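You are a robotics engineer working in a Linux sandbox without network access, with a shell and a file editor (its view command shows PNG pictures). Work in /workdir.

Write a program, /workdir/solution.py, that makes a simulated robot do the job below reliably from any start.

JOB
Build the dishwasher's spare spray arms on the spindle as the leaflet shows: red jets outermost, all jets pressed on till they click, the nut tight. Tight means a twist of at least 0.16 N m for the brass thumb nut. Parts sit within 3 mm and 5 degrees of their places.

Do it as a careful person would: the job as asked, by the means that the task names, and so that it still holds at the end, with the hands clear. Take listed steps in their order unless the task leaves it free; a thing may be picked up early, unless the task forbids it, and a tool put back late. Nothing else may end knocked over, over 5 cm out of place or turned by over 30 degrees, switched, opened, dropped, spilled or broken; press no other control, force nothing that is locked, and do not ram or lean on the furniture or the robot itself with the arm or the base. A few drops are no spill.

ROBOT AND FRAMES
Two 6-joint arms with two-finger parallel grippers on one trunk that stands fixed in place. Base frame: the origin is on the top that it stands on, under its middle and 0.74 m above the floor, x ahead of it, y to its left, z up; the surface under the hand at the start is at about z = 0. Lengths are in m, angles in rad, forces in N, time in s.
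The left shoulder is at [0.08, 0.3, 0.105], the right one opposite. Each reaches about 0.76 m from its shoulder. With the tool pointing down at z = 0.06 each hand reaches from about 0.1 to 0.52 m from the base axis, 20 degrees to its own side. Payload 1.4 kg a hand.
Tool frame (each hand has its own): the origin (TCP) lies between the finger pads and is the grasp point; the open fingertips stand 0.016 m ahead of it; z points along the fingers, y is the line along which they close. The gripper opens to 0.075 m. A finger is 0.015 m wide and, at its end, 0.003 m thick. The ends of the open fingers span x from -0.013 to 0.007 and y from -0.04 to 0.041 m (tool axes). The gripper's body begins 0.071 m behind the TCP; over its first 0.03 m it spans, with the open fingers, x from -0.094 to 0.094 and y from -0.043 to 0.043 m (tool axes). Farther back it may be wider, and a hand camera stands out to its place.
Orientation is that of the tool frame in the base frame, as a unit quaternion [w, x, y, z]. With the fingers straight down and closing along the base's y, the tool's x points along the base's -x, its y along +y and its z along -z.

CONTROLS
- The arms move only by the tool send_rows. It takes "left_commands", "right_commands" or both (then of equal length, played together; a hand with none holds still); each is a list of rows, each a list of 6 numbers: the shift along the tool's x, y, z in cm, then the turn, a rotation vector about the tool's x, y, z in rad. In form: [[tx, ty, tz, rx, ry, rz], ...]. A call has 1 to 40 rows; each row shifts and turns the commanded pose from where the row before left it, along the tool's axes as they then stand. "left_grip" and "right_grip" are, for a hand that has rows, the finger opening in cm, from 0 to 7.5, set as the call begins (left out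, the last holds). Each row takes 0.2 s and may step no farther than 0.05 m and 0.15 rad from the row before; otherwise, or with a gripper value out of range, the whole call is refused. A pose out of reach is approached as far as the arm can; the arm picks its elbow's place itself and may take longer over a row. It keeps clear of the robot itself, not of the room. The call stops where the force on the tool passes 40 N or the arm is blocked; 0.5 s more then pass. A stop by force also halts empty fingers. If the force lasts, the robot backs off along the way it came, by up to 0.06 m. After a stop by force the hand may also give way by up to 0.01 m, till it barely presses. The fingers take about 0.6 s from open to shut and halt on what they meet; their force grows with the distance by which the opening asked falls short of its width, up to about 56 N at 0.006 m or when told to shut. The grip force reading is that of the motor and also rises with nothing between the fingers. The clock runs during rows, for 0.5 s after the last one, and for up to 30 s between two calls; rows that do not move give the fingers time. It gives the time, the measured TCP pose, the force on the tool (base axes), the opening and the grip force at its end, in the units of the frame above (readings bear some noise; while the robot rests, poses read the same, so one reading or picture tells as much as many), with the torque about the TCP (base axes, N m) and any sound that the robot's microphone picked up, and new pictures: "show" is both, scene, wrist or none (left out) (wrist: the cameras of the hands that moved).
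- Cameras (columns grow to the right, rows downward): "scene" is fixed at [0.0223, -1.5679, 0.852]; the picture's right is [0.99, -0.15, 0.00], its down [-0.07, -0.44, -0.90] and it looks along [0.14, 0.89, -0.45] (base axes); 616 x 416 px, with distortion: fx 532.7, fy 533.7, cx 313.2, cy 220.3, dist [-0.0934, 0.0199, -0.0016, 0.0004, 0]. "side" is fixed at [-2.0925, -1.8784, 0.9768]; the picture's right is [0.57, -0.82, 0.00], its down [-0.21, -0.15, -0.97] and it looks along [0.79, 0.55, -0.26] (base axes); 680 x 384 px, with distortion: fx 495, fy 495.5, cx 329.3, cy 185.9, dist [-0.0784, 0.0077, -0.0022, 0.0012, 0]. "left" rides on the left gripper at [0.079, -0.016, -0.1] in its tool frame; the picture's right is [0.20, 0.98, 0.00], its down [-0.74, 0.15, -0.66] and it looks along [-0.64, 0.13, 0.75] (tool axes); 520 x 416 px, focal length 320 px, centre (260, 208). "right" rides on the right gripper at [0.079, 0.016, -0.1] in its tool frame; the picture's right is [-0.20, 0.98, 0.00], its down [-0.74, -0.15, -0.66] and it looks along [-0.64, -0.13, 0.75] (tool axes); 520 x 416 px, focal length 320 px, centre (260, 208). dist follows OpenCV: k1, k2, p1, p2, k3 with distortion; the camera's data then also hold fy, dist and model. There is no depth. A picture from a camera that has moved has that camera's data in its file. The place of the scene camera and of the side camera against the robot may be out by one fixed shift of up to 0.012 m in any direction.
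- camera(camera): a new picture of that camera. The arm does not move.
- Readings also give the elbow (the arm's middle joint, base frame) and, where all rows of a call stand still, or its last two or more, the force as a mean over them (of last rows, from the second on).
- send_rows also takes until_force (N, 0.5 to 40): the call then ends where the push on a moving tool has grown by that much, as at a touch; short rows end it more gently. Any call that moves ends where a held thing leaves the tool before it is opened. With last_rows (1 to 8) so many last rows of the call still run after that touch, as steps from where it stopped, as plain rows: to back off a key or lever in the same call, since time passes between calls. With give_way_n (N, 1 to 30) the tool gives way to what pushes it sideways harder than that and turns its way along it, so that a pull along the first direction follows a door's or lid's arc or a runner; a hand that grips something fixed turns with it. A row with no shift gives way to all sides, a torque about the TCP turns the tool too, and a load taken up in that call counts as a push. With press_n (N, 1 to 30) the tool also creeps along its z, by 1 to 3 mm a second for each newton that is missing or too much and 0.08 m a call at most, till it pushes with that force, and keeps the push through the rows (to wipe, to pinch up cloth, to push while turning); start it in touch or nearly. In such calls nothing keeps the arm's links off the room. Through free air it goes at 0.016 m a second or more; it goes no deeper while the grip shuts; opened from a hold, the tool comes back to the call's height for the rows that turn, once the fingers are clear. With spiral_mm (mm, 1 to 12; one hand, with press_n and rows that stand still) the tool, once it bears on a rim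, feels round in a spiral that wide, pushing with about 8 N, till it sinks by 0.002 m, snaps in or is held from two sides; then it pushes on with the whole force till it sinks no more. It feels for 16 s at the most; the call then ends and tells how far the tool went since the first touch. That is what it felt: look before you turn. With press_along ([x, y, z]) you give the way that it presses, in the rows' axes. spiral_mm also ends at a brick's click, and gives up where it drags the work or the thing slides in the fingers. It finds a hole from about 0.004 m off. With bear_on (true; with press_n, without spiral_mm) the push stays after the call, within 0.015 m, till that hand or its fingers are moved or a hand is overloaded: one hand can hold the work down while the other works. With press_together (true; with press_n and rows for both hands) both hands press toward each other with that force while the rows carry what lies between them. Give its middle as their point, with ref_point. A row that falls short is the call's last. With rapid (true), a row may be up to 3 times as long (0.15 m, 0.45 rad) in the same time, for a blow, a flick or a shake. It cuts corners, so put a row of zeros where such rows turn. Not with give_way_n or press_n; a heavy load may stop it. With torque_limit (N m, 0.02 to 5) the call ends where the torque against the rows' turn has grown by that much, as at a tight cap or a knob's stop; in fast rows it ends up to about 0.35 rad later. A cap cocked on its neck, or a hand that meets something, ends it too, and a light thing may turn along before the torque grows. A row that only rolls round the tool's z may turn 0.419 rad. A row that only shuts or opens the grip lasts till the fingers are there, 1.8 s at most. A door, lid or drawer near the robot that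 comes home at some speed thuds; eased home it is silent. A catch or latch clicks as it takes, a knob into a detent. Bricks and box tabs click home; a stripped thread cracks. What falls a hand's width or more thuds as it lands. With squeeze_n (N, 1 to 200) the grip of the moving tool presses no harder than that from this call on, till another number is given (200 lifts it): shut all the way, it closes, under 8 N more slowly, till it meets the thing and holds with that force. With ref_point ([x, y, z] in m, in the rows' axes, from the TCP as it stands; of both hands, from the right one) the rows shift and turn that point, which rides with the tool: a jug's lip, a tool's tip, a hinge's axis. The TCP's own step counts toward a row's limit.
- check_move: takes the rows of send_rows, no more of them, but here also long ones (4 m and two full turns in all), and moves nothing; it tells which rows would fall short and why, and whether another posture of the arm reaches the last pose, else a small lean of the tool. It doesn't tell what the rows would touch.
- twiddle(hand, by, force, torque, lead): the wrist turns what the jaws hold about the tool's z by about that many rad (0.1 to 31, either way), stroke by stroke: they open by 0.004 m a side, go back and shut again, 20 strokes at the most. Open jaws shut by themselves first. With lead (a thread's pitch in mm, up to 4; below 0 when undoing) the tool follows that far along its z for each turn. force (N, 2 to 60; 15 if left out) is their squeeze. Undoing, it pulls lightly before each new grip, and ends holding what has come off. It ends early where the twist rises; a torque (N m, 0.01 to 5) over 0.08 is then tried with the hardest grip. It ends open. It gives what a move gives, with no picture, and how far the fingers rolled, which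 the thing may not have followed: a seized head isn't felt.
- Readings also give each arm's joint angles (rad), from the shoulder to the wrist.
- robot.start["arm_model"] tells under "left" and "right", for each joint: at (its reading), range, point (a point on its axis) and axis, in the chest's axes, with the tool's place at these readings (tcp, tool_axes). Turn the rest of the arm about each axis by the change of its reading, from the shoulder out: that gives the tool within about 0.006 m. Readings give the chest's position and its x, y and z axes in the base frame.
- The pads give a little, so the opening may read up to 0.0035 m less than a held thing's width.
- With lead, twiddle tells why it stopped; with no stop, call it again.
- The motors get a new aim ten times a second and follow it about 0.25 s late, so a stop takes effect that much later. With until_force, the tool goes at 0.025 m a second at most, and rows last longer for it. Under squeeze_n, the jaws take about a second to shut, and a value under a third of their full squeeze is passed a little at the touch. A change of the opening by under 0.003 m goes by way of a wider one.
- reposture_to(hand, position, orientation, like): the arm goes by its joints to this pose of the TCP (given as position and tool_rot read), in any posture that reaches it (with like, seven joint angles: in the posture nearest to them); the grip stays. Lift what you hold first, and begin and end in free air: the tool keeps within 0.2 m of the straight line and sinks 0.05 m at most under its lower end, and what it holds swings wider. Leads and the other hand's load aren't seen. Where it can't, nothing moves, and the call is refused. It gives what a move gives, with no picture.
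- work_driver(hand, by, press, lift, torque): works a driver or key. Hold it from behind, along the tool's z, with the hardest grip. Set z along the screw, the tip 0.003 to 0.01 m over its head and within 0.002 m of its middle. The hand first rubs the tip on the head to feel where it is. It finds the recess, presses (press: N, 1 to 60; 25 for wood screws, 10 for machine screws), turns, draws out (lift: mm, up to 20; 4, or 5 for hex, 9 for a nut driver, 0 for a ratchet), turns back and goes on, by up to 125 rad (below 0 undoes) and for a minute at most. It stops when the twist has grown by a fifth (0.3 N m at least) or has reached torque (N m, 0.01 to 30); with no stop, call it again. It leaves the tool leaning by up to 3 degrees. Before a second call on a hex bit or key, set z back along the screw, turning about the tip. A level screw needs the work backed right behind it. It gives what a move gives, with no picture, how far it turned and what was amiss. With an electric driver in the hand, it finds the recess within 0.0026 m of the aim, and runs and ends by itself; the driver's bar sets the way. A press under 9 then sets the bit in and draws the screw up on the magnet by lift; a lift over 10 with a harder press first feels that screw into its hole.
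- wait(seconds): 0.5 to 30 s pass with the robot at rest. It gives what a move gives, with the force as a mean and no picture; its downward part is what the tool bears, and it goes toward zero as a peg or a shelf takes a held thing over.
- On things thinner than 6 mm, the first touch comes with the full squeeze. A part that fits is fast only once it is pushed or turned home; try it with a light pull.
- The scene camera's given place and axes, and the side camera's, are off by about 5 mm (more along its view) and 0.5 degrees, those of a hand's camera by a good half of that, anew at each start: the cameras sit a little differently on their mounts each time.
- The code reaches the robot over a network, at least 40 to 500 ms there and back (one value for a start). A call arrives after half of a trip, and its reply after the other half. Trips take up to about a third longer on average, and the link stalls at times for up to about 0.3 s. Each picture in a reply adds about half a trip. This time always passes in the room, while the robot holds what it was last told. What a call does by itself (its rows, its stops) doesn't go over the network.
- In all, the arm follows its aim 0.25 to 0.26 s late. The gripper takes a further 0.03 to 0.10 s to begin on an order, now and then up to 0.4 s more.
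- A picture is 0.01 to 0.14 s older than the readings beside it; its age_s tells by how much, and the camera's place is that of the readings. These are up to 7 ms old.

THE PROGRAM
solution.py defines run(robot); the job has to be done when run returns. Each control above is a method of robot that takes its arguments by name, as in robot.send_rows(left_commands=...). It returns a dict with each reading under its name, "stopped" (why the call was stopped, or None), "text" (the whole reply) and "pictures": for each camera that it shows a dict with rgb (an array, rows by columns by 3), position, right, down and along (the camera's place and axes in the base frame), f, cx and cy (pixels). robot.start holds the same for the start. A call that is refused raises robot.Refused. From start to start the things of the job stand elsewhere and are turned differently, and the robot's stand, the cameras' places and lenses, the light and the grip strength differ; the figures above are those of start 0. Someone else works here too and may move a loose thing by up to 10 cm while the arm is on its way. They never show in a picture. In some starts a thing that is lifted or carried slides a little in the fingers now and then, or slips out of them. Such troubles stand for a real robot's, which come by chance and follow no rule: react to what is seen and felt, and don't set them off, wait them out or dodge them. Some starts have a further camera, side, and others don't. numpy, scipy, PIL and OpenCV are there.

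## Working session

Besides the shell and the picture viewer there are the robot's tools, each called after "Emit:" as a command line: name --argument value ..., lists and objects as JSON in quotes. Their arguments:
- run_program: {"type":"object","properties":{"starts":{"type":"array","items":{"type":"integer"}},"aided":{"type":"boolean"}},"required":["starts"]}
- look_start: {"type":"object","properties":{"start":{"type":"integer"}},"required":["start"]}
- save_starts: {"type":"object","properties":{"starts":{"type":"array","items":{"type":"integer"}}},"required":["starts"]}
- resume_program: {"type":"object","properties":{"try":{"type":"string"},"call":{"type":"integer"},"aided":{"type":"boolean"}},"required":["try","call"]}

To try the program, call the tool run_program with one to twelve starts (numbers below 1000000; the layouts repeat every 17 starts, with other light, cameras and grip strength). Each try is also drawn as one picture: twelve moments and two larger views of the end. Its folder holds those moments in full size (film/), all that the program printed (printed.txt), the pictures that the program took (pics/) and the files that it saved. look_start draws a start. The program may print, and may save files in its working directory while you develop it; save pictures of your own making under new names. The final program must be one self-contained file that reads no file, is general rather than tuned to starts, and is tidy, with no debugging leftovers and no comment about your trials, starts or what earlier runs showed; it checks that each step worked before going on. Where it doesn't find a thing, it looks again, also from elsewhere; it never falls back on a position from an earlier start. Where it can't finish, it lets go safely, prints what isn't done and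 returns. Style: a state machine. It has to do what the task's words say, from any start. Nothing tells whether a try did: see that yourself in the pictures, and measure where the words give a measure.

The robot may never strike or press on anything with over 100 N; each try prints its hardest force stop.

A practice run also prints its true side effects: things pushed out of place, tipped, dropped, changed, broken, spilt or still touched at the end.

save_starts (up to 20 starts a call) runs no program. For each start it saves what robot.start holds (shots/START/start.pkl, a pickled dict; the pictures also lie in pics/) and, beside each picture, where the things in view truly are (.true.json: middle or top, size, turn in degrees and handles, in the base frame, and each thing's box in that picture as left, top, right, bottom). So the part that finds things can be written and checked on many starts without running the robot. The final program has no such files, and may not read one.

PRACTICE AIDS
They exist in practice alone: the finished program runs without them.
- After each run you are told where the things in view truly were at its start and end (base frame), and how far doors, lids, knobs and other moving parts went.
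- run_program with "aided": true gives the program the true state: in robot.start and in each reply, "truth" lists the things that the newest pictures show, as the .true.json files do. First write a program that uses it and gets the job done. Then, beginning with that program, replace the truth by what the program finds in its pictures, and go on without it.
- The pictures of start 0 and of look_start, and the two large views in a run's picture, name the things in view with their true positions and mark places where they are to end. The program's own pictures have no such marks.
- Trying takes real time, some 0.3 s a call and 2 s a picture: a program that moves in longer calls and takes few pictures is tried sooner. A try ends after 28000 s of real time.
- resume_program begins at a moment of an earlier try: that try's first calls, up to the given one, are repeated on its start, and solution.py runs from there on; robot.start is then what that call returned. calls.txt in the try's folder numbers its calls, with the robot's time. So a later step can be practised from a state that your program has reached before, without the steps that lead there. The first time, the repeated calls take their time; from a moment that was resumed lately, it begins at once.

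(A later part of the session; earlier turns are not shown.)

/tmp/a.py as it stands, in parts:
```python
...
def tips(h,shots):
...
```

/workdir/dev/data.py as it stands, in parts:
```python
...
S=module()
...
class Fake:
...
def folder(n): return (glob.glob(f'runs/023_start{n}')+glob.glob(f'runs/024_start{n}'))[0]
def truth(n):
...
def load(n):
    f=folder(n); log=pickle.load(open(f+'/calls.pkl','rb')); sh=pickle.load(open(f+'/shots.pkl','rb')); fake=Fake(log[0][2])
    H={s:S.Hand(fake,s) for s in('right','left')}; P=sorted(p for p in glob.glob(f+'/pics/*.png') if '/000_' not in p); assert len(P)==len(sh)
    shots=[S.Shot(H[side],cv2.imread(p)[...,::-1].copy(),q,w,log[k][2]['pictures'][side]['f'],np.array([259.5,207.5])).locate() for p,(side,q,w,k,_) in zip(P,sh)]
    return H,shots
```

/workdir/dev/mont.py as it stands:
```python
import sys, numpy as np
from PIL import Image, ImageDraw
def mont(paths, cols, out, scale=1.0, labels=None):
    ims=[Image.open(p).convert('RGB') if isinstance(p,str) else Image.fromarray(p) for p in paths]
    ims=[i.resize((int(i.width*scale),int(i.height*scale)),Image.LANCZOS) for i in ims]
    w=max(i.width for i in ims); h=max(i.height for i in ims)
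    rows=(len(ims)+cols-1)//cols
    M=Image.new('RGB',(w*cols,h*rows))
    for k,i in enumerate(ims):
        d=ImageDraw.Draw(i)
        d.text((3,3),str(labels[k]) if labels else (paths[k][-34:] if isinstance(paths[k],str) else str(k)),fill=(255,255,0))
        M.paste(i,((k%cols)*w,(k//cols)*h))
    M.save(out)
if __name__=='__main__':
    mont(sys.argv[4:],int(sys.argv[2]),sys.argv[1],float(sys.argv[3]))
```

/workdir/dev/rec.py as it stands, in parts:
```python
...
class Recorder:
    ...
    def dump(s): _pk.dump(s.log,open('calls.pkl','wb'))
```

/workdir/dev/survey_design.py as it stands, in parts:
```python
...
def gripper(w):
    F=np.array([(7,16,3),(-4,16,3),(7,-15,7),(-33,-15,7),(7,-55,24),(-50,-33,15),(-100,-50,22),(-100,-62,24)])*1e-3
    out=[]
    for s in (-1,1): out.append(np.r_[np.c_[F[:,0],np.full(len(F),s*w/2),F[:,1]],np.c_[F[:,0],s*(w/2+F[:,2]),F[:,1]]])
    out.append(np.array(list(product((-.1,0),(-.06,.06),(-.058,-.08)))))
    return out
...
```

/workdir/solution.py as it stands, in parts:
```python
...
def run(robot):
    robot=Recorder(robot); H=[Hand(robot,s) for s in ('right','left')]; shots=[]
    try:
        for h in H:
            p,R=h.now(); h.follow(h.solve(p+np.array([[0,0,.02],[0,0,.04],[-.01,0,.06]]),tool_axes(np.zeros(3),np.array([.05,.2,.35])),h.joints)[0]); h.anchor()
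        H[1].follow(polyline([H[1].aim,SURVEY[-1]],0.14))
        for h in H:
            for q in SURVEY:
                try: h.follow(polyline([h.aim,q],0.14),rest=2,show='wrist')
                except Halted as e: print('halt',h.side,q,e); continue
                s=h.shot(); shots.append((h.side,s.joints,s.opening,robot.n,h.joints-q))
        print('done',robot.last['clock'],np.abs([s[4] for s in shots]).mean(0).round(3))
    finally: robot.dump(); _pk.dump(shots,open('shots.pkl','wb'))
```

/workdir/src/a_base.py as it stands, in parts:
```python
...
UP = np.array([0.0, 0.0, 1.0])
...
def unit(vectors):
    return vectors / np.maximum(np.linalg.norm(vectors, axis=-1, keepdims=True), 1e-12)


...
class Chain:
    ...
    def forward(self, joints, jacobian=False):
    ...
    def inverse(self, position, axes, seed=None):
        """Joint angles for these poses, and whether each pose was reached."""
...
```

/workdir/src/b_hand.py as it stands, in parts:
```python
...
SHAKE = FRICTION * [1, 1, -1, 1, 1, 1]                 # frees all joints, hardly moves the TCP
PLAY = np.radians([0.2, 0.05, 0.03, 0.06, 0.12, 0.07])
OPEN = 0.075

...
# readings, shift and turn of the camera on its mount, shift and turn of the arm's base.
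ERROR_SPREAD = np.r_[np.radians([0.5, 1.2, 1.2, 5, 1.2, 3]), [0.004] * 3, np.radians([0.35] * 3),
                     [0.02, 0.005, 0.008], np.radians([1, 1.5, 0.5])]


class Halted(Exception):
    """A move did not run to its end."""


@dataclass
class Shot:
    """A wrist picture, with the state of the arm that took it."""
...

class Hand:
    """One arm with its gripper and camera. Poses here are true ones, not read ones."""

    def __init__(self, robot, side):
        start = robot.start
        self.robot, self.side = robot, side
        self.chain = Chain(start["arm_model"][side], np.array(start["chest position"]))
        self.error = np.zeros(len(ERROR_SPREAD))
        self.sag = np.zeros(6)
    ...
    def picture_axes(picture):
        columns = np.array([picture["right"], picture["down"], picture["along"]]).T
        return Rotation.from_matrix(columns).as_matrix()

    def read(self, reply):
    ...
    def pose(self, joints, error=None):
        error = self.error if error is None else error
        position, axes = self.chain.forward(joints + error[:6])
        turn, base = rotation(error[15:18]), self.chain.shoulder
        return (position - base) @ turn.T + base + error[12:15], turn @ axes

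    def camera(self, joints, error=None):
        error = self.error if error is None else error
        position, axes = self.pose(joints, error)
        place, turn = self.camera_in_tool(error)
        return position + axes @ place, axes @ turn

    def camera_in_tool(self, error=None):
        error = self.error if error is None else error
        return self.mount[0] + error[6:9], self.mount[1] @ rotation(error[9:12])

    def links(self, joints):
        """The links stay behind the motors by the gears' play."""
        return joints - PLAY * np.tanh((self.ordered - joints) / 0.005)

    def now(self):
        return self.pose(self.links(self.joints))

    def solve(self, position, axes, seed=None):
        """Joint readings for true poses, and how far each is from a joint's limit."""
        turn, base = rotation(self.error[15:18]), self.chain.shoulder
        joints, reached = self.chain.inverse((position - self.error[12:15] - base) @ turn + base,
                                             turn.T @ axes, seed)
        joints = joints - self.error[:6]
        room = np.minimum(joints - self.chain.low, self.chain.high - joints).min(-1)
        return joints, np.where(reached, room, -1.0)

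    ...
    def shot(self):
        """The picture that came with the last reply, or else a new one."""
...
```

```bash
cd /workdir; python - <<'E'
s=open('src/b_hand.py').read()
old=s[s.index('@dataclass\nclass Shot:'):s.index('class Hand:')]
new='''@dataclass(eq=False)
class Shot:
    """A wrist picture, with the state of the arm that took it."""
    hand: "Hand"
    rgb: np.ndarray
    joints: np.ndarray
    opening: float
    focal: float
    centre: np.ndarray
    place: np.ndarray = None
    axes: np.ndarray = None
    tones: np.ndarray = None
    clear: np.ndarray = None

    def locate(self):
        """Works out where the camera was, by the hand's present calibration."""
        self.place, self.axes = self.hand.camera(self.joints)
        return self

    def prepare(self):
        """Makes the log picture, in which contrast is the same in light and shade, and masks the gripper."""
        self.locate()
        self.tones = np.log(cv2.GaussianBlur(self.rgb.astype(np.float32), (0, 0), 0.6) + 10)
        self.clear = np.ones(self.rgb.shape[:2], np.float32)
        position, axes = self.hand.pose(self.joints)
        for piece in gripper_pieces(self.opening):
            self.hide(piece @ axes.T + position)
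        return self

    def forget(self):
        self.tones = self.clear = None

    def hide(self, points):
        """Masks the convex thing that has these corners."""
        points = points[(points - self.place) @ self.axes[:, 2] > 0.02]
        if len(points) > 2:
            cv2.fillConvexPoly(self.clear, cv2.convexHull(self.project(points).round().astype(np.int32)), 0)

    def project(self, points):
        local = (points - self.place) @ self.axes
        return local[..., :2] / np.maximum(local[..., 2:], 1e-3) * self.focal + self.centre

    def ray(self, pixels):
        flat = (pixels - self.centre) / self.focal
        return np.concatenate([flat, np.ones_like(flat[..., :1])], -1) @ self.axes.T

    def at_height(self, pixels, z):
        ray = self.ray(pixels)
        return self.place + ray * (z - self.place[2]) / np.minimum(ray[..., 2:], -1e-3)

    def scale(self, point):
        """Pixels to the metre at this point."""
        return self.focal / np.maximum((point - self.place) @ self.axes[:, 2], 1e-3)

    def steepness(self, point):
        """Sine of the angle at which the camera looks down on this point."""
        return unit(self.place - point)[..., 2]

    def sees(self, pixels):
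        return sample(self.clear, pixels) > 0.99


def sample(picture, pixels):
    """The picture's values at these pixels; zero outside it."""
    grid = np.float32(pixels).reshape(-1, pixels.shape[-2] if pixels.ndim > 1 else 1, 2)
    values = cv2.remap(picture, np.clip(grid, -9, 9999), None, cv2.INTER_LINEAR)
    return values.reshape(pixels.shape[:-1] + picture.shape[2:])


'''
s=s.replace(old,new)
s=s.replace('''class Halted(Exception):''','''# A finger's outline in the tool frame: x, z and thickness. It flares out toward -x.
FINGER = np.array([(7, -55, 24), (7, -15, 7), (5, 16, 3), (-4, 16, 3), (-33, -15, 7),
                   (-50, -33, 15), (-100, -50, 22), (-100, -62, 24)]) * 1e-3
FINGERTIPS = np.array([[0.0047, -0.0394, 0.0153], [0.0047, 0.0394, 0.0153]])    # as pictured, when open


def gripper_pieces(opening):
    """Corners of the two fingers and of the palm, in the tool frame."""
    x, z, thickness = FINGER.T
    fingers = [np.vstack([np.c_[x, side * (opening / 2 + 0 * x), z], np.c_[x, side * (opening / 2 + thickness), z]])
               for side in (-1, 1)]
    return fingers + [np.array(list(product((-0.1, 0.0), (-0.06, 0.06), (-0.062, -0.08))))]


class Halted(Exception):''')
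open('src/b_hand.py','w').write(s)
E
cat > src/c_parts.py <<'E'


# ---------------------------------------------------------------------------- the kit

@dataclass(frozen=True)
class Kind:
    """A kind of part: a round body with a hole, and for the two arms a bar with nipples."""
    name: str
    radius: float
    height: float
    hole: float
    count: int = 1
    seat: float = 0.0            # height of its foot once it is built in
    half_length: float = 0.0
    half_width: float = 0.0
    nipples: tuple = ()

    @property
    def is_arm(self):
        return self.half_length > 0

    @property
    def is_jet(self):
        return self.count > 1


MAT = 0.003
NIPPLE = 0.008                   # how far a nipple stands up from its bar
SPINDLE = Kind("spindle", 0.045, 0.006, 0.0175)
SPINDLE_SECTIONS = ((0.045, 0.003, 0.009), (0.0175, 0.009, 0.029), (0.0067, 0.029, 0.099), (0.004, 0.099, 0.111))
SPINDLE_TIP = 0.111
RING = Kind("slide ring", 0.017, 0.009, 0.0073, seat=0.029)
WIDE = Kind("wide wash arm", 0.022, 0.026, 0.0073, seat=0.038, half_length=0.152, half_width=0.012,
            nipples=(-0.131, -0.093, -0.055, 0.055, 0.093, 0.131))
BLUE = Kind("blue wash jet", 0.009, 0.015, 0.002, count=4)
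RED = Kind("red drive jet", 0.009, 0.015, 0.002, count=2)
BUSH = Kind("spacer bush", 0.013, 0.016, 0.0085, seat=0.064)
THIN = Kind("thin rinse arm", 0.016, 0.020, 0.0073, seat=0.080, half_length=0.132, half_width=0.0075,
            nipples=(-0.112, -0.061, 0.061, 0.112))
YELLOW = Kind("yellow rinse jet", 0.007, 0.015, 0.0016, count=4)
NUT = Kind("brass thumb nut", 0.016, 0.015, 0.0042, seat=0.100)
PARTS = (RING, WIDE, BLUE, RED, BUSH, THIN, YELLOW, NUT)
E
cat > src/d_vision.py <<'E'


# ---------------------------------------------------------------------------- finding things in a picture

def colour_masks(rgb):
    red, green, blue = np.moveaxis(rgb.astype(np.float32) + 4, -1, 0)
    return {BLUE: (blue > 1.25 * green) & (blue > 1.7 * red),
            RED: (red > 1.6 * green) & (red > 1.5 * blue),
            YELLOW: (green > 1.6 * blue) & (red > 0.95 * green) & (red < 1.6 * green)}


def is_mat(rgb):
    red, green, blue = np.moveaxis(rgb.astype(np.float32) + 4, -1, 0)
    return (green > 1.12 * red) & (green * green > 1.25 * red * blue) & (green > 0.95 * blue)


def circle(centre, radius, axis=UP, count=32):
    """Points on a circle, and its tangents there."""
    first = unit(np.cross(axis, [0.0, 1.0, 0.0] if abs(axis[1]) < 0.9 else [1.0, 0.0, 0.0]))
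    angles = np.linspace(0, 2 * np.pi, count, endpoint=False)[:, None]
    outward = np.cos(angles) * first + np.sin(angles) * np.cross(axis, first)
    return centre + radius * outward, np.cross(axis, outward)


def find_dot(shot, point, radius, reach):
    """The darkest dot of this radius within `reach` of a point: its pixel and its contrast."""
    pixel, scale = shot.project(point), shot.scale(point)
    blur = max(0.7, 0.62 * radius * scale * np.sqrt(shot.steepness(point)))
    half = int(reach * scale + 5 * blur + 3)
    if not shot.sees(pixel):
        return pixel, 0.0
    patch = cv2.getRectSubPix(shot.tones.max(2), (2 * half + 1,) * 2, tuple(pixel.tolist()))
    contrast = cv2.GaussianBlur(patch, (0, 0), 1.8 * blur) - cv2.GaussianBlur(patch, (0, 0), blur)
    rows, columns = np.mgrid[-half:half + 1, -half:half + 1]
    peaks = (contrast == cv2.dilate(contrast, None)) & (np.hypot(rows, columns) <= reach * scale + 1)
    if not peaks.any():
        return pixel, 0.0
    row, column = np.unravel_index(np.where(peaks, contrast, -9).argmax(), contrast.shape)
    fine = [0.5 * (a - c) / min(a + c - 2 * b, -1e-9)
            for a, b, c in (contrast[row, column - 1:column + 2], contrast[row - 1:row + 2, column])]
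    return pixel + [column - half, row - half] + fine, float(contrast[row, column])


def blobs(shot):
    """Patches in a jet's colour and of about its size: kind, middle if it lies on the bench, pixels."""
    height, width = shot.rgb.shape[:2]
    for kind, mask in colour_masks(shot.rgb).items():
        mask = cv2.morphologyEx(mask.astype(np.uint8), cv2.MORPH_CLOSE, np.ones((3, 3)))
        for outline in cv2.findContours(mask, cv2.RETR_EXTERNAL, cv2.CHAIN_APPROX_NONE)[0]:
            if len(outline) < 20:
                continue
            hull = cv2.convexHull(outline)
            moments, pixels = cv2.moments(hull), outline[:, 0].astype(float)
            if moments["m00"] < 40 or pixels.min() < 1 or (pixels.max(0) > [width - 2, height - 2]).any():
                continue
            middle = shot.at_height(np.array([moments["m10"], moments["m01"]]) / moments["m00"], 0.009)
            rims = [circle(middle + dz * UP, r * kind.radius, count=16)[0]
                    for r, dz in ((1, -0.007), (1, 0.005), (0.5, 0.008))]
            expected = cv2.contourArea(cv2.convexHull(np.float32(shot.project(np.vstack(rims)))))
            if shot.steepness(middle) > 0.4 and 0.6 < moments["m00"] / expected < 1.4 \
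                    and cv2.contourArea(outline) > 0.75 * moments["m00"]:
                yield kind, middle, pixels


def find_jets(shot):
    """Upright jets, by their colour and the dark orifice on top."""
    for kind, middle, _ in blobs(shot):
        pixel, contrast = find_dot(shot, middle + 0.008 * UP, kind.hole, 0.004)
        if contrast > 0.04:
            yield kind, pixel, contrast


def outline(shot, foot, sections, hole=0.0, axis=UP):
    """The visible edges of a stack of cylinders (radius, from, to): points and tangents."""
    across = unit(np.cross(axis, shot.place - foot))
    edges = [circle(foot + sections[-1][2] * axis, hole, axis, 24)] if hole else []
    for radius, low, high in sections:
        count = int(np.clip(radius * 2400, 16, 64))
        edges += [circle(foot + level_ * axis, radius, axis, count) for level_ in (low, high)]
        for side, level_ in product((-1, 1), np.arange(low + 0.002, high - 0.001, 0.003)):
            edges.append(([foot + level_ * axis + side * radius * across], [axis]))
    points, tangents = (np.concatenate(part) for part in zip(*edges))
    toward = points[:, None] - foot + unit(shot.place - points)[:, None] * np.geomspace(0.001, 0.13, 24)[:, None]
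    along = toward @ axis
    out = np.linalg.norm(toward - along[..., None] * axis, axis=-1)
    hidden = np.any([(out < radius - 2e-4) & (along > low) & (along < high) for radius, low, high in sections], (0, 2))
    return points[~hidden], tangents[~hidden]


def trace(shot, points, tangents, anchor, reach, depth=0.06):
    """Shifts model edges onto the picture's edges, by up to `reach` across the line of sight and
    a share `depth` along it. Gives the anchor's new place and the share of the edges found."""
    pixels = shot.project(points)
    visible = shot.sees(pixels)
    if visible.mean() < 0.4:
        return anchor, 0.0
    points, tangents, pixels = points[visible], tangents[visible], pixels[visible]
    normals = unit(shot.project(points + 1e-4 * tangents) - pixels)[:, ::-1] * [1, -1]
    scale = shot.scale(anchor)
    moves = np.array([shot.axes[:, 0] / scale, shot.axes[:, 1] / scale, (anchor - shot.place) * depth / 3])
    gains = np.stack([((shot.project(points + move) - pixels) * normals).sum(1) for move in moves], 1)
    span = int(np.ceil(reach * scale))
    width = int(1.5 * span + 3 * np.abs(gains[:, 2]).max()) + 3
    offsets = np.arange(-width, width + 0.1, 0.5)
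    lines = pixels[:, None] + offsets[:, None] * normals[:, None]
    slope = np.linalg.norm(sample(shot.tones, lines + normals[:, None]) - sample(shot.tones, lines - normals[:, None]), axis=2)
    slope *= sample(cv2.erode(shot.clear, None, borderValue=0), lines)
    before, after = np.roll(slope, 1, 1), np.roll(slope, -1, 1)
    strength = ((slope >= before) & (slope > after)) * slope ** 2 / (slope ** 2 + 0.09 ** 2)
    places = offsets + 0.25 * (before - after) / np.minimum(before + after - 2 * slope, -1e-6)
    votes = cv2.GaussianBlur(strength, (9, 1), 1.6)
    steps = np.arange(-span, span + 1)
    trials = np.stack(np.meshgrid(steps, steps, np.arange(-3, 4)), -1).reshape(-1, 3)
    index = np.rint(2 * (trials @ gains.T + width)).astype(int)
    shift = trials[votes[np.arange(len(points)), index].sum(1).argmax()].astype(float)
    for _ in range(4):
        miss = places - (gains @ shift)[:, None]
        weight = strength * np.exp(-0.5 * (miss / 0.9) ** 2)
        miss, weight = (np.take_along_axis(a, weight.argmax(1)[:, None], 1)[:, 0] for a in (miss, weight))
        shift += np.linalg.solve(gains.T * weight @ gains + 0.05 * np.eye(3), gains.T @ (weight * miss))
    return anchor + shift @ moves, float(weight.mean())


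def trace_part(shot, kind, top, reach, axis=UP, depth=0.06):
    """Fits a round part near where the middle of its top is thought to be."""
    if kind is SPINDLE:
        edges = outline(shot, top - 0.009 * UP, SPINDLE_SECTIONS[:2])
    else:
        edges = outline(shot, top, [(kind.radius, -kind.height, 0.0)], kind.hole, axis)
    return trace(shot, *edges, top, reach, depth)


def top_colour(shot, kind, top):
    pixels = shot.project(circle(top, (kind.radius + kind.hole) / 2)[0])
    colours = sample(shot.rgb, pixels[shot.sees(pixels)]).astype(float)
    middle = np.median(colours, 0)
    return middle, np.percentile(np.abs(colours - middle).max(1), 75) / (middle.mean() + 20)


def circle_kernels(radius):
    """Kernels that sum, round a circle, how well the edges run along it."""
    size = int(radius + 3)
    rows, columns = np.mgrid[-size:size + 1, -size:size + 1].astype(np.float32)
    ring = np.exp(-0.5 * ((np.hypot(rows, columns) - radius) / 0.7) ** 2)
    angle = 2 * np.arctan2(rows, columns)
    return ring * np.cos(angle) / ring.sum(), ring * np.sin(angle) / ring.sum()


def round_candidates(shot, kinds, cell=0.0015, half=0.36, z=0.018):
    """Places where a view from above shows a part's two concentric circles."""
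    ticks = np.arange(-half, half, cell)
    grid = np.stack(np.broadcast_arrays(shot.place[0] + ticks, shot.place[1] + ticks[:, None], z), -1)
    pixels = shot.project(grid)
    valid = (shot.sees(pixels) & (shot.steepness(grid) > 0.45)).astype(np.uint8)
    left, top, width, height = cv2.boundingRect(valid)
    if min(width, height) < 30:
        return
    grid, pixels, valid = (a[top:top + height, left:left + width] for a in (grid, pixels, valid))
    above = sample(shot.tones, pixels)
    dx, dy = cv2.Sobel(above, -1, 1, 0) / 4, cv2.Sobel(above, -1, 0, 1) / 4
    xx, yy, xy = ((a * b) @ np.ones(3, np.float32) for a, b in ((dx, dx), (dy, dy), (dx, dy)))
    gain = cv2.erode(valid, None) / (xx + yy + np.float32(0.12 ** 2))
    field_ = (xx - yy) * gain, 2 * xy * gain

    def roundness(radius):
        return sum(cv2.filter2D(f, -1, k) for f, k in zip(field_, circle_kernels(radius / cell)))

    for kind in kinds:
        top_z = kind.height + MAT
        zoom = (shot.place[2] - z) / (shot.place[2] - top_z)
        score = roundness(kind.radius * zoom)
        if kind is not SPINDLE:
            score = 2 * np.sqrt(np.maximum(score, 0) * np.maximum(roundness(kind.hole * zoom), 0)) / 2
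        rows, columns = np.nonzero((score == cv2.dilate(score, np.ones((15, 15)))) & (score > 0.3))
        for i in np.argsort(-score[rows, columns])[:3]:
            yield kind, shot.at_height(pixels[rows[i], columns[i]], top_z), score[rows[i], columns[i]]
E
cat > dev/refcal.py <<'E'
"""reference calibrations from the true jet places"""
import sys; sys.path.insert(0,'dev')
from data import *
from scipy.optimize import least_squares
NAME={S.RING:'ring',S.WIDE:'wide',S.BUSH:'bush',S.THIN:'thin',S.NUT:'nut',S.BLUE:'blue',S.RED:'red',S.YELLOW:'yellow',S.SPINDLE:'spindle'}
if __name__=='__main__':
  TIP={(d[0],d[1]):d[3] for d in pickle.load(open('dev/tips.pkl','rb'))}; out={}
  for n in range(17):
    H,shots=load(n); T=[t for t in truth(n) if t[0] in('blue','red','yellow') and t[3]==0]; P=np.array([t[1] for t in T])
    for side,h in H.items():
        for rep in range(2):
            Q=[];UV=[];NM=[]
            for s in shots:
                if s.hand is h:
                    for k,u,c in S.find_jets(s.prepare()): Q.append(s.joints);UV.append(u);NM.append([NAME[k]!=t[0] for t in T])
                    s.forget()
            Q,UV,NM=map(np.array,(Q,UV,NM))
            def proj(x,PP):
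                p,R=h.camera(Q,x); X=np.einsum('nkj,nji->nki',PP-p[:,None],R); return X[...,:2]/X[...,2:]*319.7+[259.5,207.5]
            def tip(x):
                c,R=h.camera_in_tool(x); X=(S.FINGERTIPS-c)@R; return (X[:,:2]/X[:,2:]*319.7+[259.5,207.5]-TIP[n,side]).ravel()
            x=h.error.copy()
            for gate in (90,50,25,12,8,4)[3*rep:]:
                D=np.linalg.norm(proj(x,P[None])-UV[:,None],axis=2)+1e3*NM; J=D.argmin(1); ok=D.min(1)<gate
                r=least_squares(lambda x:np.r_[(proj(x,P[J][:,None])[:,0]-UV)[ok].ravel(),tip(x),x/S.ERROR_SPREAD*.5],x,loss='soft_l1',f_scale=gate/8,max_nfev=20,x_scale=S.ERROR_SPREAD); x=r.x
            h.error=x
        print(n,side[0],ok.sum(),len(ok),np.median(np.abs(r.fun[:-22])).round(2),'tip',np.abs(tip(x)).max().round(1),'off',np.degrees(x[:6]).round(1),'base',(x[12:15]*1e3).round(),np.degrees(x[15:18]).round(1),'home',(1000*(h.pose(h.chain.home)[0]-h.chain.tcp)).round())
        out[n,side]=x
  pickle.dump(out,open('dev/ref.pkl','wb'))
E
time python dev/refcal.py
```

```text
0 r 52 56 0.36 tip 1.6 off [-0.2  1.2 -1.2 -1.5 -0.9  0.4] base [-11.  -2.  -5.] [-0.2 -1.1 -0.2] home [-1. -1. -2.]
0 l 37 41 0.33 tip 1.7 off [ 0.   0.5 -0.5  2.9 -0.3 -2.3] base [11.  0. -8.] [ 0.3 -1.  -0. ] home [ 0.  1. -0.]
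1 r 61 65 0.38 tip 2.0 off [-0.1  0.9 -0.1  2.8 -0.8 -0.6] base [13. -1. -6.] [ 0.  -1.1 -0.1] home [ 1. -1. -1.]
1 l 16 29 0.27 tip 0.1 off [-0.  -0.6 -0.4  2.9 -0.2  2.9] base [9. 0. 2.] [2.  0.2 0. ] home [-1. -4.  8.]
2 r 22 25 0.37 tip 0.8 off [ 0.  -0.2 -1.   2.6 -0.6 -0.1] base [ 9. -0. -6.] [-0.5 -0.1  0. ] home [1. 2. 2.]
2 l 70 74 0.44 tip 2.7 off [ 0.1  0.   0.2  1.7  1.4 -1.7] base [ 9. -3. -1.] [ 0.8 -0.5 -0.1] home [1. 0. 2.]
3 r 35 44 0.29 tip 1.0 off [-0.2  0.3 -0.3  1.9 -1.8 -2.9] base [ 5. -1. -6.] [-0.6 -1.  -0.2] home [-2.  0.  1.]
3 l 35 50 0.47 tip 1.6 off [ 0.2  0.2 -0.5  1.8  0.8  0.9] base [ 7. -1. -6.] [ 0.1 -0.4 -0.2] home [ 1. -1. -1.]
4 r 37 39 0.32 tip 3.1 off [ 0.1  1.1 -0.3  2.8  0.3 -1.1] base [13.  3. -9.] [-0.4 -1.9  0.1] home [ 0.  3. -1.]
4 l 41 42 0.4 tip 0.6 off [-0.2  0.3 -0.4  2.3 -0.4  0.6] base [ 7. -1. -1.] [0.3 0.1 0.2] home [-1. -1.  0.]
5 r 47 51 0.44 tip 1.4 off [ 0.4  0.4 -0.3 -0.6  2.4  2.2] base [-3.  2. -1.] [ 0.  -0.7  0.4] home [1. 1. 1.]
5 l 42 45 0.23 tip 1.6 off [-0.4  0.8 -0.7  0.  -2.3  0.9] base [-2.  2. -1.] [ 0.1 -0.3  0.4] home [ 0. -1. -1.]
6 r 55 59 0.39 tip 1.7 off [-0.4  0.7 -0.2  0.  -2.6  0.3] base [ 1. -4. -2.] [-0.2 -0.7 -0.4] home [ 2. -0. -1.]
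6 l 10 11 0.4 tip 0.5 off [-0.  -0.2 -2.2  0.2 -0.3 -0.5] base [-8.  2. -5.] [0.5 1.  0. ] home [ 0.  2. -2.]
7 r 20 23 0.39 tip 0.6 off [ 0.2 -0.  -2.5 -0.6  1.   0.1] base [-10.  -1.  -5.] [-0.6  0.4  0.2] home [3. 0. 1.]
7 l 56 60 0.47 tip 1.0 off [-0.2  0.8 -0.9  6.8 -0.6  1.9] base [23.  2. -9.] [ 0.  -0.6  0.2] home [-2.  1.  0.]
8 r 56 62 0.43 tip 2.0 off [-0.   0.5 -1.2 -1.   0.   1.8] base [-7. -1. -2.] [-0.2 -0.3 -0. ] home [ 1. -0.  1.]
8 l 20 21 0.39 tip 0.7 off [ 0.   0.3 -1.3  0.8  0.2  4.4] base [-3.  3. -3.] [ 0.7 -0.  -0. ] home [-1. -0.  1.]
9 r 48 51 0.31 tip 2.4 off [-0.2  0.3 -0.7 -2.7 -0.7 -4.1] base [-14.   1.  -1.] [-0.8 -0.3 -0.2] home [-0. -2. -0.]
9 l 26 32 0.4 tip 0.3 off [-0.1 -0.5 -0.8 -0.4 -0.2  1.2] base [-6.  1.  2.] [1.5 0.6 0.1] home [-1. -0.  4.]
10 r 46 47 0.29 tip 0.9 off [ 0.   0.9 -0.8  1.6 -0.1 -3.1] base [ 2.  1. -5.] [ 0.1 -0.8  0. ] home [-2. -1. -1.]
10 l 13 14 0.25 tip 0.6 off [ 0.2  1.  -2.   5.3 -0.6 -0.1] base [16.  4. -6.] [ 0.1 -0.3 -0.2] home [ 2. -0.  3.]
11 r 51 61 0.34 tip 2.5 off [-0.2 -0.4 -0.7 -4.3 -0.2 -2.1] base [-20.   4.  -3.] [-0.1  0.3 -0.2] home [ 1.  0. -2.]
11 l 17 28 0.25 tip 0.5 off [ 0.2  0.7 -1.  -0.1  1.4  1.7] base [-4.  1. -5.] [-0.3 -0.4 -0.2] home [ 0.  1. -3.]
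12 r 15 17 0.38 tip 1.8 off [ 0.1 -2.  -1.3  4.   0.3 -2.3] base [13. -2. -7.] [-1.3  1.8  0.1] home [ 3. -1.  1.]
12 l 54 57 0.39 tip 1.3 off [-0.  -0.2 -0.6  3.1  0.5 -2.9] base [10. -2. -5.] [0.3 0.2 0. ] home [0. 1. 0.]
13 r 25 32 0.34 tip 2.5 off [ 0.1 -0.8  0.2  4.7  2.  -4.7] base [21.  5. -6.] [-0.6  0.2  0.1] home [ 2. -2.  2.]
13 l 50 56 0.4 tip 2.0 off [-0.1  0.   0.3  1.1 -0.  -1.1] base [ 5. -2. -1.] [ 0.1 -0.1  0.1] home [-0. -1. -1.]
14 r 31 33 0.35 tip 0.8 off [ 0.1 -0.2 -0.5  0.7  1.3  0.4] base [ 2.  2. -5.] [ 0.2 -0.4  0.1] home [0. 0. 1.]
14 l 35 47 0.34 tip 1.9 off [ 0.  -0.1 -1.3 -2.6 -0.4  1.6] base [-16.   0.  -2.] [ 0.3  0.4 -0. ] home [ 0. -2. -1.]
15 r 15 19 0.37 tip 1.0 off [ 0.1  0.  -1.1  2.1 -0.6  3.1] base [ 5. -3. -8.] [-0.3 -0.6  0.1] home [0. 3. 1.]
15 l 54 69 0.32 tip 1.3 off [ 0.1  0.7 -0.5 -0.9  0.7 -2.9] base [-5. -3. -4.] [ 0.1 -1.1 -0.1] home [ 0. -0. -0.]
16 r 43 47 0.33 tip 2.9 off [ 0.   0.7 -0.9  0.5  0.6 -0.4] base [-2. -0. -5.] [-0.3 -0.6  0. ] home [-0. -2. -2.]
16 l 49 51 0.52 tip 2.7 off [ 0.  -0.5 -0.2  7.8  1.6 -1.5] base [ 30.  -7. -11.] [ 0.9  0.1 -0. ] home [-1. -2. -0.]
real	2m2.099s
user	2m0.503s
sys	0m0.788s
```

```bash
cd /workdir; cat > dev/obs.py <<'E'
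import sys; sys.path.insert(0,'dev')
from refcal import *
REF=pickle.load(open('dev/ref.pkl','rb')); TIP={(d[0],d[1]):d[3] for d in pickle.load(open('dev/tips.pkl','rb'))}; out=[]
for n in range(17):
    H,shots=load(n); T=[t for t in truth(n) if t[0] in('blue','red','yellow') and t[3]==0]; P=np.array([t[1] for t in T]); log=pickle.load(open(folder(n)+'/calls.pkl','rb')); sh=pickle.load(open(folder(n)+'/shots.pkl','rb'))
    for side,h in H.items():
        h.error=REF[n,side]; O=[]
        for s,rec in zip(shots,sh):
            if s.hand is h:
                qr=h.chain.inverse(np.array(log[rec[3]][2][side+'_position']),h.chain.forward(s.joints)[1],s.joints)[0]
                pic=log[rec[3]][2]['pictures'][side]; ax=h.picture_axes(pic)@h.mount[1].T; qr=h.chain.inverse(pic['position']-ax@h.mount[0],ax,s.joints)[0]
                for k,u,c in S.find_jets(s.prepare()):
                    D=np.linalg.norm(s.project(P)-u,axis=1)+[1e3*(NAME[k]!=t[0]) for t in T]
                    if D.min()<5: O.append((qr,(qr-s.joints)/S.PLAY,u,D.argmin(),c))
                s.forget()
        out.append((n,side,log[0][2],P,O,TIP[n,side],h.error))
pickle.dump(out,open('dev/obs.pkl','wb'))
E
python dev/obs.py; cat > dev/glob_fit.py <<'E'
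import sys; sys.path.insert(0,'dev')
from data import *
D=pickle.load(open('dev/obs.pkl','rb')); Hs=[]
for n,side,st,P,O,tip,x in D:
    h=S.Hand(Fake(st),side); Q=np.array([o[0] for o in O]+[h.chain.home]); E=np.array([o[1] for o in O]+[np.zeros(6)])
    p,R,J=h.chain.forward(Q,True); lever=lambda off: J[:,2,:]+np.cross(J[:,3:,:],(R@off)[...,None],axis=1)[:,2]
    Hs.append(dict(h=h,Q=Q,E=E,UV=np.array([o[2] for o in O]),idx=np.array([o[3] for o in O]),P=P,tip=tip,x=np.r_[x,np.zeros(2*len(P))],lev=lever(np.array([-.044,0,-.10])),name=(n,side)))
G={'tipx':(0,.003),'tipy':(0,.0005),'tipz':(0,.003),'dotz':(0,.002),'foc':(0,.02),'k1':(0,.02),'cx':(0,1),'cy':(0,1)}
for i in range(6): G[f'play{i}']=(S.PLAY[i],.003)
for i in range(1,6): G[f'flex{i}']=(0,.2); G[f'gplay{i}']=(0,.005)
names=list(G); g0=np.array([G[k][0] for k in names],float); gs=np.array([G[k][1] for k in names])
def res(d,x,g):
    g=dict(zip(names,g)); h=d['h']; Q=d['Q']-d['E']*[g[f'play{i}'] for i in range(6)]-d['lev']*([0]+[g[f'flex{i}'] for i in range(1,6)])-np.tanh(d['lev']/.01)*([0]+[g[f'gplay{i}'] for i in range(1,6)])
    def pix(X):
        u=X[:,:2]/X[:,2:]; return u*319.7*(1+g['foc']+g['k1']*(u*u).sum(1,keepdims=True))+[259.5+g['cx'],207.5+g['cy']]
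    p,R=h.camera(Q[:-1],x[:18]); P=d['P']+np.c_[x[18:].reshape(-1,2),np.full(len(d['P']),g['dotz'])]
    r=(pix(np.einsum('nj,nji->ni',P[d['idx']]-p,R))-d['UV']).ravel()/.4
    c,Rc=h.camera_in_tool(x[:18]); T=S.FINGERTIPS+[[g['tipx'],-g['tipy'],g['tipz']],[g['tipx'],g['tipy'],g['tipz']]]
    return r,np.r_[(pix((T-c)@Rc)-d['tip']).ravel()/.4,(h.pose(Q[-1],x[:18])[0]-h.chain.tcp)/.0015,x[:18]/S.ERROR_SPREAD,x[18:]/.0003]
def fit(free,it=4):
    g=g0.copy(); F=[names.index(k) for k in names if any(k.startswith(f) for f in free)]
    for _ in range(it):
        A=np.diag(gs[F]**-2.); b=-(g-g0)[F]/gs[F]**2; keep=[]; cost=0; rs=[]; tp=[]
        for d in Hs:
            f=lambda x,g: np.concatenate(res(d,x,g)); r0,r1=res(d,d['x'],g); r=np.r_[r0,r1]; w=np.r_[1/np.sqrt(1+(r0/3)**2),np.ones(len(r1))]; cost+=9*np.log(1+(r0/3)**2).sum()+r1@r1; rs+=list(r0*.4); tp+=list(r1[:7])
            Jx=np.array([(f(d['x']+1e-6*e,g)-r)/1e-6 for e in np.eye(len(d['x']))]).T*w[:,None]; Jg=np.array([(f(d['x'],g+1e-6*np.eye(len(g))[k])-r)/1e-6 for k in F]).reshape(len(F),len(r)).T*w[:,None]; r=r*w
            Hi=np.linalg.inv(Jx.T@Jx); M=Jg.T@Jx@Hi; A+=Jg.T@Jg-M@Jx.T@Jg; b-=Jg.T@r-M@Jx.T@r; keep.append((Hi@Jx.T@r,M.T))
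        dg=np.linalg.solve(A,b); g[F]+=dg
        for d,(a,M) in zip(Hs,keep): d['x']=d['x']-a-M@dg
    print(free,'cost',round(cost),'rms',np.std(rs).round(2),np.median(np.abs(rs)).round(2),'tips,home',np.reshape(tp,(-1,7)).std(0)); sd=np.sqrt(np.diag(np.linalg.inv(A)))
    print('   ',' '.join(f'{names[k]}={1000*g[k]:.1f}({1000*s:.1f})' for k,s in zip(F,sd))); X=np.array([d['x'][:18] for d in Hs]); print('    mean',1000*X.mean(0).round(4),'\n    sd',1000*X.std(0).round(4))
    return g
if __name__=='__main__':
    fit([]); fit(['tip','dotz','foc','k1','c']); fit(['tip','play','flex']); fit(['tip','play','flex','gplay']); fit(['tip','dotz','foc','k1','c','play','flex','gplay'])
E
time python dev/glob_fit.py
```

```text
[] cost 5811 rms 0.73 0.32 tips,home [1.   0.94 1.08 1.25 0.61 0.77 0.73]
    
    mean [ -0.1   3.2 -14.1  23.8   0.6  -4.8   0.6  -0.2  -0.2  -2.3   1.3  -0.1   2.8   0.2  -4.3   1.1  -4.6  -0.1] 
    sd [ 2.9 11.2 11.1 44.2 19.2 36.9  3.4  2.3  2.9  6.2  6.   3.1 11.2  2.5  2.9  8.9 12.   2.9]
['tip', 'dotz', 'foc', 'k1', 'c'] cost 5307 rms 0.72 0.3 tips,home [0.95 0.9  0.86 0.91 0.63 0.77 0.73]
    tipx=-0.6(0.3) tipy=0.6(0.1) tipz=0.2(0.4) dotz=0.5(0.3) foc=-3.1(0.8) k1=-1.7(0.5) cx=-84.5(100.1) cy=-448.5(197.4)
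    mean [-0.1  5.1 -7.9 18.2  0.4 -6.4  0.3 -0.2 -0.2 -2.1  1.1  0.   2.9  0.2 -3.3  0.9 -6.9 -0.2] 
    sd [ 2.9 10.6  8.9 44.3 19.2 36.7  3.4  2.3  2.8  6.3  5.4  3.2 11.2  2.4  2.8  8.7 11.3  2.9]
['tip', 'play', 'flex'] cost 4606 rms 0.67 0.26 tips,home [1.04 0.87 0.87 1.   0.63 0.76 0.64]
    tipx=-1.4(0.3) tipy=0.9(0.1) tipz=2.3(0.4) play0=3.1(0.1) play1=0.5(0.1) play2=0.2(0.1) play3=0.4(0.0) play4=1.2(0.1) play5=1.6(0.1) flex1=26.0(1.4) flex2=4.6(5.5) flex3=48.1(7.0) flex4=131.2(9.2) flex5=-3.3(199.9)
    mean [ -0.5  -6.    8.4   5.3  -0.2  -7.   -0.1  -0.3   0.3  -0.5   1.5  -0.    3.5   0.1  -0.6   0.9 -11.5  -0.1] 
    sd [ 2.8 10.3  7.7 43.3 19.3 36.4  3.4  2.2  2.8  6.2  5.3  3.  11.2  2.4  2.4  6.6 10.3  2.9]
['tip', 'play', 'flex', 'gplay'] cost 4535 rms 0.66 0.27 tips,home [1.03 0.87 0.87 1.01 0.65 0.76 0.65]
    tipx=-1.6(0.3) tipy=1.0(0.1) tipz=2.5(0.5) play0=3.2(0.1) play1=0.4(0.1) play2=0.3(0.1) play3=0.3(0.1) play4=1.4(0.1) play5=1.5(0.1) flex1=25.3(1.5) gplay1=-4.0(3.0) flex2=-8.3(6.2) gplay2=10.0(3.5) flex3=53.1(8.0) gplay3=2.4(0.4) flex4=35.5(18.0) gplay4=1.8(0.3) flex5=-2.2(199.9) gplay5=-0.1(5.0)
    mean [ -0.5  -2.1   5.1   0.2  -0.   -6.9   0.   -0.3   0.2  -0.6   1.5   0.    3.3   0.1   0.    1.  -11.3  -0.1] 
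    sd [ 2.8 10.3  8.  43.5 19.2 36.4  3.4  2.3  2.8  6.2  5.3  3.  11.2  2.4  2.5  6.7 10.1  2.9]
['tip', 'dotz', 'foc', 'k1', 'c', 'play', 'flex', 'gplay'] cost 4520 rms 0.66 0.27 tips,home [1.03 0.86 0.87 1.01 0.63 0.77 0.64]
    tipx=-1.6(0.3) tipy=1.1(0.1) tipz=3.1(0.5) dotz=-1.2(0.4) foc=1.7(0.8) k1=-0.4(0.5) cx=-109.9(99.9) cy=265.6(205.6) play0=3.2(0.1) play1=0.4(0.1) play2=0.3(0.1) play3=0.3(0.1) play4=1.3(0.1) play5=1.5(0.1) flex1=25.4(1.6) gplay1=-4.0(3.1) flex2=-4.6(6.4) gplay2=8.9(3.5) flex3=60.8(8.6) gplay3=2.3(0.4) flex4=69.2(20.9) gplay4=1.7(0.3) flex5=-1.7(199.9) gplay5=-0.1(5.0)
    mean [ -0.5  -2.    4.6   0.8  -0.1  -6.9   0.2  -0.3   0.4  -0.9   1.2   0.1   3.3   0.1  -0.6   1.1 -11.7  -0.1] 
    sd [ 2.8 10.3  8.  43.2 19.2 36.5  3.4  2.3  2.8  6.2  5.3  3.  11.2  2.4  2.4  6.8 10.2  2.9]
real	0m48.445s
user	0m48.247s
sys	0m0.148s
```

```bash
cd /workdir; python - <<'E'
s=open('src/b_hand.py').read()
s=s.replace("PLAY = np.radians([0.2, 0.05, 0.03, 0.06, 0.12, 0.07])\n","""PLAY = np.array([3.1, 0.5, 0.2, 0.4, 1.2, 1.6]) * 1e-3  # of the gears, to each side
FLEX = np.array([0, 26, 5, 48, 130, 0]) * 1e-3         # bending for each metre of the hand's lever
HAND_MIDDLE = np.array([-0.044, 0.0, -0.1])
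""")
s=s.replace("""np.radians([0.5, 1.2, 1.2, 5, 1.2, 3]), [0.004] * 3, np.radians([0.35] * 3),
                     [0.02, 0.005, 0.008], np.radians([1, 1.5, 0.5])]""","""np.radians([0.3, 0.8, 0.8, 3, 1.3, 2.5]), [0.004] * 3, np.radians([0.35] * 3),
                     [0.02, 0.005, 0.008], np.radians([0.5, 1, 0.3])]""")
s=s.replace("[[0.0047, -0.0394, 0.0153], [0.0047, 0.0394, 0.0153]]","[[0.004, -0.0399, 0.0165], [0.004, 0.0399, 0.0165]]")
s=s.replace('''    def links(self, joints):
        """The links stay behind the motors by the gears' play."""
        return joints - PLAY * np.tanh((self.ordered - joints) / 0.005)
''','''    def bending(self, joints):
        """How far the hand's weight turns the links away from their readings."""
        _, axes, columns = self.chain.forward(joints, True)
        lever = columns[..., 2, :] + np.cross(columns[..., 3:, :], (axes @ HAND_MIDDLE)[..., None], axis=-2)[..., 2, :]
        return -FLEX * lever

    def links(self, joints):
        """Where the links stand: bent, and behind the motors by the gears' play."""
        return joints + self.bending(joints) - PLAY * np.tanh((self.ordered - joints) / 0.005)
''')
s=s.replace('''        joints = joints - self.error[:6]
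''','''        joints = joints - self.error[:6]
        joints = joints - self.bending(joints)
''')
s=s.replace('''    def now(self):
        return self.pose(self.links(self.joints))
''','''    def now(self):
        return self.pose(self.links(self.joints))

    def planned(self, joints):
        return self.pose(joints + self.bending(joints))
''')
open('src/b_hand.py','w').write(s)
s=open('dev/data.py').read()
s=s.replace("""    shots=[S.Shot(H[side],cv2.imread(p)[...,::-1].copy(),q,w,log[k][2]['pictures'][side]['f'],np.array([259.5,207.5])).locate() for p,(side,q,w,k,_) in zip(P,sh)]
""","""    shots=[]
    for p,(side,q,w,k,_) in zip(P,sh):
        h=H[side]; pic=log[k][2]['pictures'][side]; ax=h.picture_axes(pic)@h.mount[1].T; qr=h.chain.inverse(pic['position']-ax@h.mount[0],ax,q)[0]; e=(qr-q)/np.radians([0.2,0.05,0.03,0.06,0.12,0.07])
        shots.append(S.Shot(h,cv2.imread(p)[...,::-1].copy(),qr+h.bending(qr)-S.PLAY*np.clip(e,-1,1),w,pic['f'],np.array([259.5,207.5])).locate())
""")
open('dev/data.py','w').write(s)
s=open('dev/refcal.py').read()
s=s.replace("tip(x),x/S.ERROR_SPREAD*.5]","tip(x),(h.pose(h.chain.home+h.bending(h.chain.home),x)[0]-h.chain.tcp)/.003,x/S.ERROR_SPREAD*.5]").replace("r.fun[:-22]","r.fun[:-25]").replace("for rep in range(2)","h.error=OLD[n,side]\n        for rep in (1,)").replace("; out={}","; out={}; OLD=pickle.load(open('dev/ref.pkl','rb'))").replace("(90,50,25,12,8,4)[3*rep:]","(20,8,4)").replace("        print(n,side[0],","        if n%6==0: print(n,side[0],")
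open('dev/refcal.py','w').write(s)
E
python dev/refcal.py; cat > dev/ev_round.py <<'E'
import sys,time; sys.path.insert(0,'dev')
from refcal import *
REF=pickle.load(open('dev/ref.pkl','rb')); K=[S.RING,S.WIDE,S.BUSH,S.THIN,S.NUT,S.SPINDLE]; R=[]; t0=time.time()
for n in map(int,sys.argv[2:]):
    H,shots=load(n); T={t[0]:t for t in truth(n)}
    for side,h in H.items(): h.error=REF[n,side]
    for i,s in enumerate(shots):
        s.prepare(); found=set()
        for k,top,sc in S.round_candidates(s,K):
            t2,q=S.trace_part(s,k,top,0.003); tt=T[NAME[k]][1]; good=np.linalg.norm(s.project(t2)-s.project(tt))<5
            if q==0: continue
            if good: found.add(k)
            col,spread=S.top_colour(s,k,t2); other=[m for m in T if np.linalg.norm(s.project(t2)-s.project(T[m][1]))<8]
            R.append(dict(n=n,i=i,k=NAME[k],good=good,sc=sc,q=q,col=col,spread=spread,err=s.project(t2)-s.project(tt),dz=np.linalg.norm(t2-s.place)/np.linalg.norm(top-s.place)-1,other=other,u=s.project(t2),steep=s.steepness(t2),scale=s.scale(t2),pos=t2-T['spindle'][1]))
        for k in K:
            tt=T[NAME[k]][1]
            if k not in found and s.sees(s.project(S.circle(tt,k.radius)[0])).all() and s.steepness(tt)>.55 and s.scale(tt)>800: R.append(dict(n=n,i=i,k=NAME[k],good=None,u=s.project(tt)))
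        s.forget()
pickle.dump(R,open(sys.argv[1],'wb')); print(time.time()-t0)
E
python dev/ev_round.py /tmp/r1.pkl 0 1 2 3 4 5 6 7 8 & python dev/ev_round.py /tmp/r2.pkl 9 10 11 12 13 14 15 16; wait
cat > dev/ev_round2.py <<'E'
import pickle,numpy as np
np.set_printoptions(precision=2,suppress=True,linewidth=220)
R=pickle.load(open('/tmp/r1.pkl','rb'))+pickle.load(open('/tmp/r2.pkl','rb'))
pc=lambda a,p=(1,10,50,90,99): np.percentile(a,p)
if __name__=='__main__':
  for k in ('ring','wide','bush','thin','nut','spindle'):
    g=[r for r in R if r['k']==k and r['good']]; b=[r for r in R if r['k']==k and r['good'] is not None and not r['good']]; m=[r for r in R if r['k']==k and r['good'] is None]
    print(k,len(g),'bad',len(b),'missed',len(m))
    for nm,L in(('good',g),('bad ',b)):
        print('  ',nm,'sc',pc([r['sc'] for r in L]),'q',pc([r['q'] for r in L]),'lum',pc([r['col'].mean() for r in L]).round(),'spread',pc([r['spread'] for r in L]),'dz',pc([r['dz'] for r in L]))
    print('   err',pc([np.linalg.norm(r['err']) for r in g]),'r/g',pc([r['col'][0]/r['col'][1] for r in g]),'b/g',pc([r['col'][2]/r['col'][1] for r in g]))
E
python dev/ev_round2.py
```

```text
0 r 52 56 0.27 tip 0.5 off [-0.2  0.7 -0.1 -2.5 -0.9  0.4] base [-11.  -2.  -0.] [-0.1 -1.5 -0.2] home [-1. -1.  3.]
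0 l 37 41 0.35 tip 0.5 off [ 0.  -0.2  0.5  2.2 -0.3 -2.2] base [12. -0. -4.] [ 0.2 -1.2 -0. ] home [-0.  0.  4.]
6 r 54 57 0.35 tip 1.7 off [-0.4  0.1  1.  -1.  -2.7  0.5] base [ 1. -4.  3.] [-0.1 -0.9 -0.4] home [ 1. -0.  4.]
6 l 10 11 0.13 tip 0.1 off [-0.1 -0.2 -0.5 -1.  -0.4 -0.7] base [-6.  1. -0.] [ 0.6 -0.2  0.1] home [0. 1. 3.]
12 r 15 17 0.3 tip 0.5 off [ 0.1 -1.3  0.3  2.5  0.4 -2.2] base [12. -0. -4.] [-0.5  0.3  0.1] home [ 1. -1.  3.]
12 l 54 56 0.29 tip 0.8 off [ 0.  -0.6  0.4  2.1  0.5 -2.9] base [10. -3. -1.] [ 0.1 -0.3 -0. ] home [-1.  1.  4.]
132.58470249176025
154.67966532707214
ring 165 bad 1590 missed 0
   good sc [0.42 0.65 0.93 0.95 0.96] q [0.64 0.72 0.82 0.88 0.95] lum [147. 171. 207. 248. 254.] spread [0.   0.   0.01 0.03 0.09] dz [-0.05 -0.01  0.    0.02  0.05]
   bad  sc [0.3  0.34 0.47 0.59 0.78] q [0.3  0.35 0.47 0.69 0.84] lum [ 26.  49.  91. 164. 237.] spread [0.01 0.04 0.32 0.65 1.11] dz [-0.1  -0.07  0.04  0.09  0.11]
   err [0.12 0.33 0.81 1.89 3.26] r/g [0.93 0.97 1.01 1.04 1.06] b/g [0.9  0.92 0.94 1.   1.05]
wide 113 bad 1341 missed 1
   good sc [0.37 0.6  0.78 0.85 0.88] q [0.57 0.65 0.76 0.84 0.91] lum [ 90.  99. 119. 153. 168.] spread [0.01 0.01 0.02 0.05 0.09] dz [-0.01  0.    0.01  0.03  0.04]
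   bad  sc [0.3  0.32 0.4  0.49 0.62] q [0.22 0.31 0.45 0.58 0.67] lum [ 27.  47.  93. 198. 247.] spread [0.01 0.06 0.38 0.75 1.23] dz [-0.09 -0.05  0.04  0.08  0.1 ]
   err [0.11 0.3  0.82 2.29 3.84] r/g [0.88 0.93 0.97 1.01 1.02] b/g [0.96 0.97 1.01 1.08 1.14]
bush 133 bad 1705 missed 1
   good sc [0.45 0.66 0.77 0.81 0.83] q [0.66 0.71 0.78 0.85 0.89] lum [31. 40. 53. 72. 85.] spread [0.01 0.02 0.04 0.07 0.11] dz [-0.04  0.02  0.04  0.07  0.1 ]
   bad  sc [0.31 0.39 0.53 0.72 0.77] q [0.29 0.36 0.47 0.56 0.65] lum [ 19.  52.  83. 147. 226.] spread [0.02 0.1  0.42 0.78 1.26] dz [-0.11 -0.07  0.02  0.09  0.13]
   err [0.11 0.27 0.84 2.01 3.26] r/g [0.92 0.94 0.98 1.02 1.04] b/g [0.93 0.96 1.   1.07 1.11]
thin 96 bad 1659 missed 0
   good sc [0.37 0.53 0.76 0.81 0.85] q [0.6  0.68 0.78 0.87 0.91] lum [ 80.  98. 122. 147. 167.] spread [0.01 0.01 0.02 0.05 0.08] dz [0.   0.02 0.03 0.06 0.07]
   bad  sc [0.31 0.35 0.47 0.65 0.94] q [0.28 0.33 0.45 0.63 0.77] lum [ 24.  50.  89. 192. 249.] spread [0.   0.03 0.32 0.69 1.15] dz [-0.1  -0.06  0.03  0.09  0.11]
   err [0.34 0.73 1.61 3.12 4.49] r/g [0.92 0.93 0.96 1.   1.01] b/g [0.98 0.99 1.01 1.1  1.11]
nut 141 bad 1649 missed 0
   good sc [0.48 0.75 0.9  0.93 0.94] q [0.72 0.77 0.82 0.9  0.97] lum [ 57.  76.  99. 205. 239.] spread [0.01 0.01 0.04 0.13 0.19] dz [0.01 0.02 0.03 0.06 0.08]
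   bad  sc [0.31 0.36 0.45 0.62 0.83] q [0.25 0.34 0.47 0.63 0.72] lum [ 22.  50.  90. 203. 252.] spread [0.   0.02 0.22 0.67 1.02] dz [-0.09 -0.06  0.04  0.1   0.15]
   err [0.07 0.37 0.93 1.96 2.75] r/g [0.99 1.04 1.27 1.33 1.35] b/g [0.3  0.33 0.36 0.5  0.88]
spindle 189 bad 401 missed 0
   good sc [0.31 0.37 0.61 0.73 0.81] q [0.56 0.63 0.72 0.82 0.93] lum [46. 55. 67. 86. 98.] spread [0.04 0.07 0.11 0.22 0.31] dz [-0.03 -0.03 -0.02 -0.    0.02]
   bad  sc [0.3  0.31 0.32 0.38 0.43] q [0.18 0.26 0.36 0.51 0.63] lum [ 39.  51.  79. 169. 213.] spread [0.03 0.08 0.39 0.63 0.88] dz [-0.06 -0.04  0.03  0.07  0.08]
   err [0.13 0.34 0.79 1.8  3.01] r/g [0.89 0.9  0.95 0.99 1.01] b/g [0.96 0.98 1.02 1.1  1.14]
```

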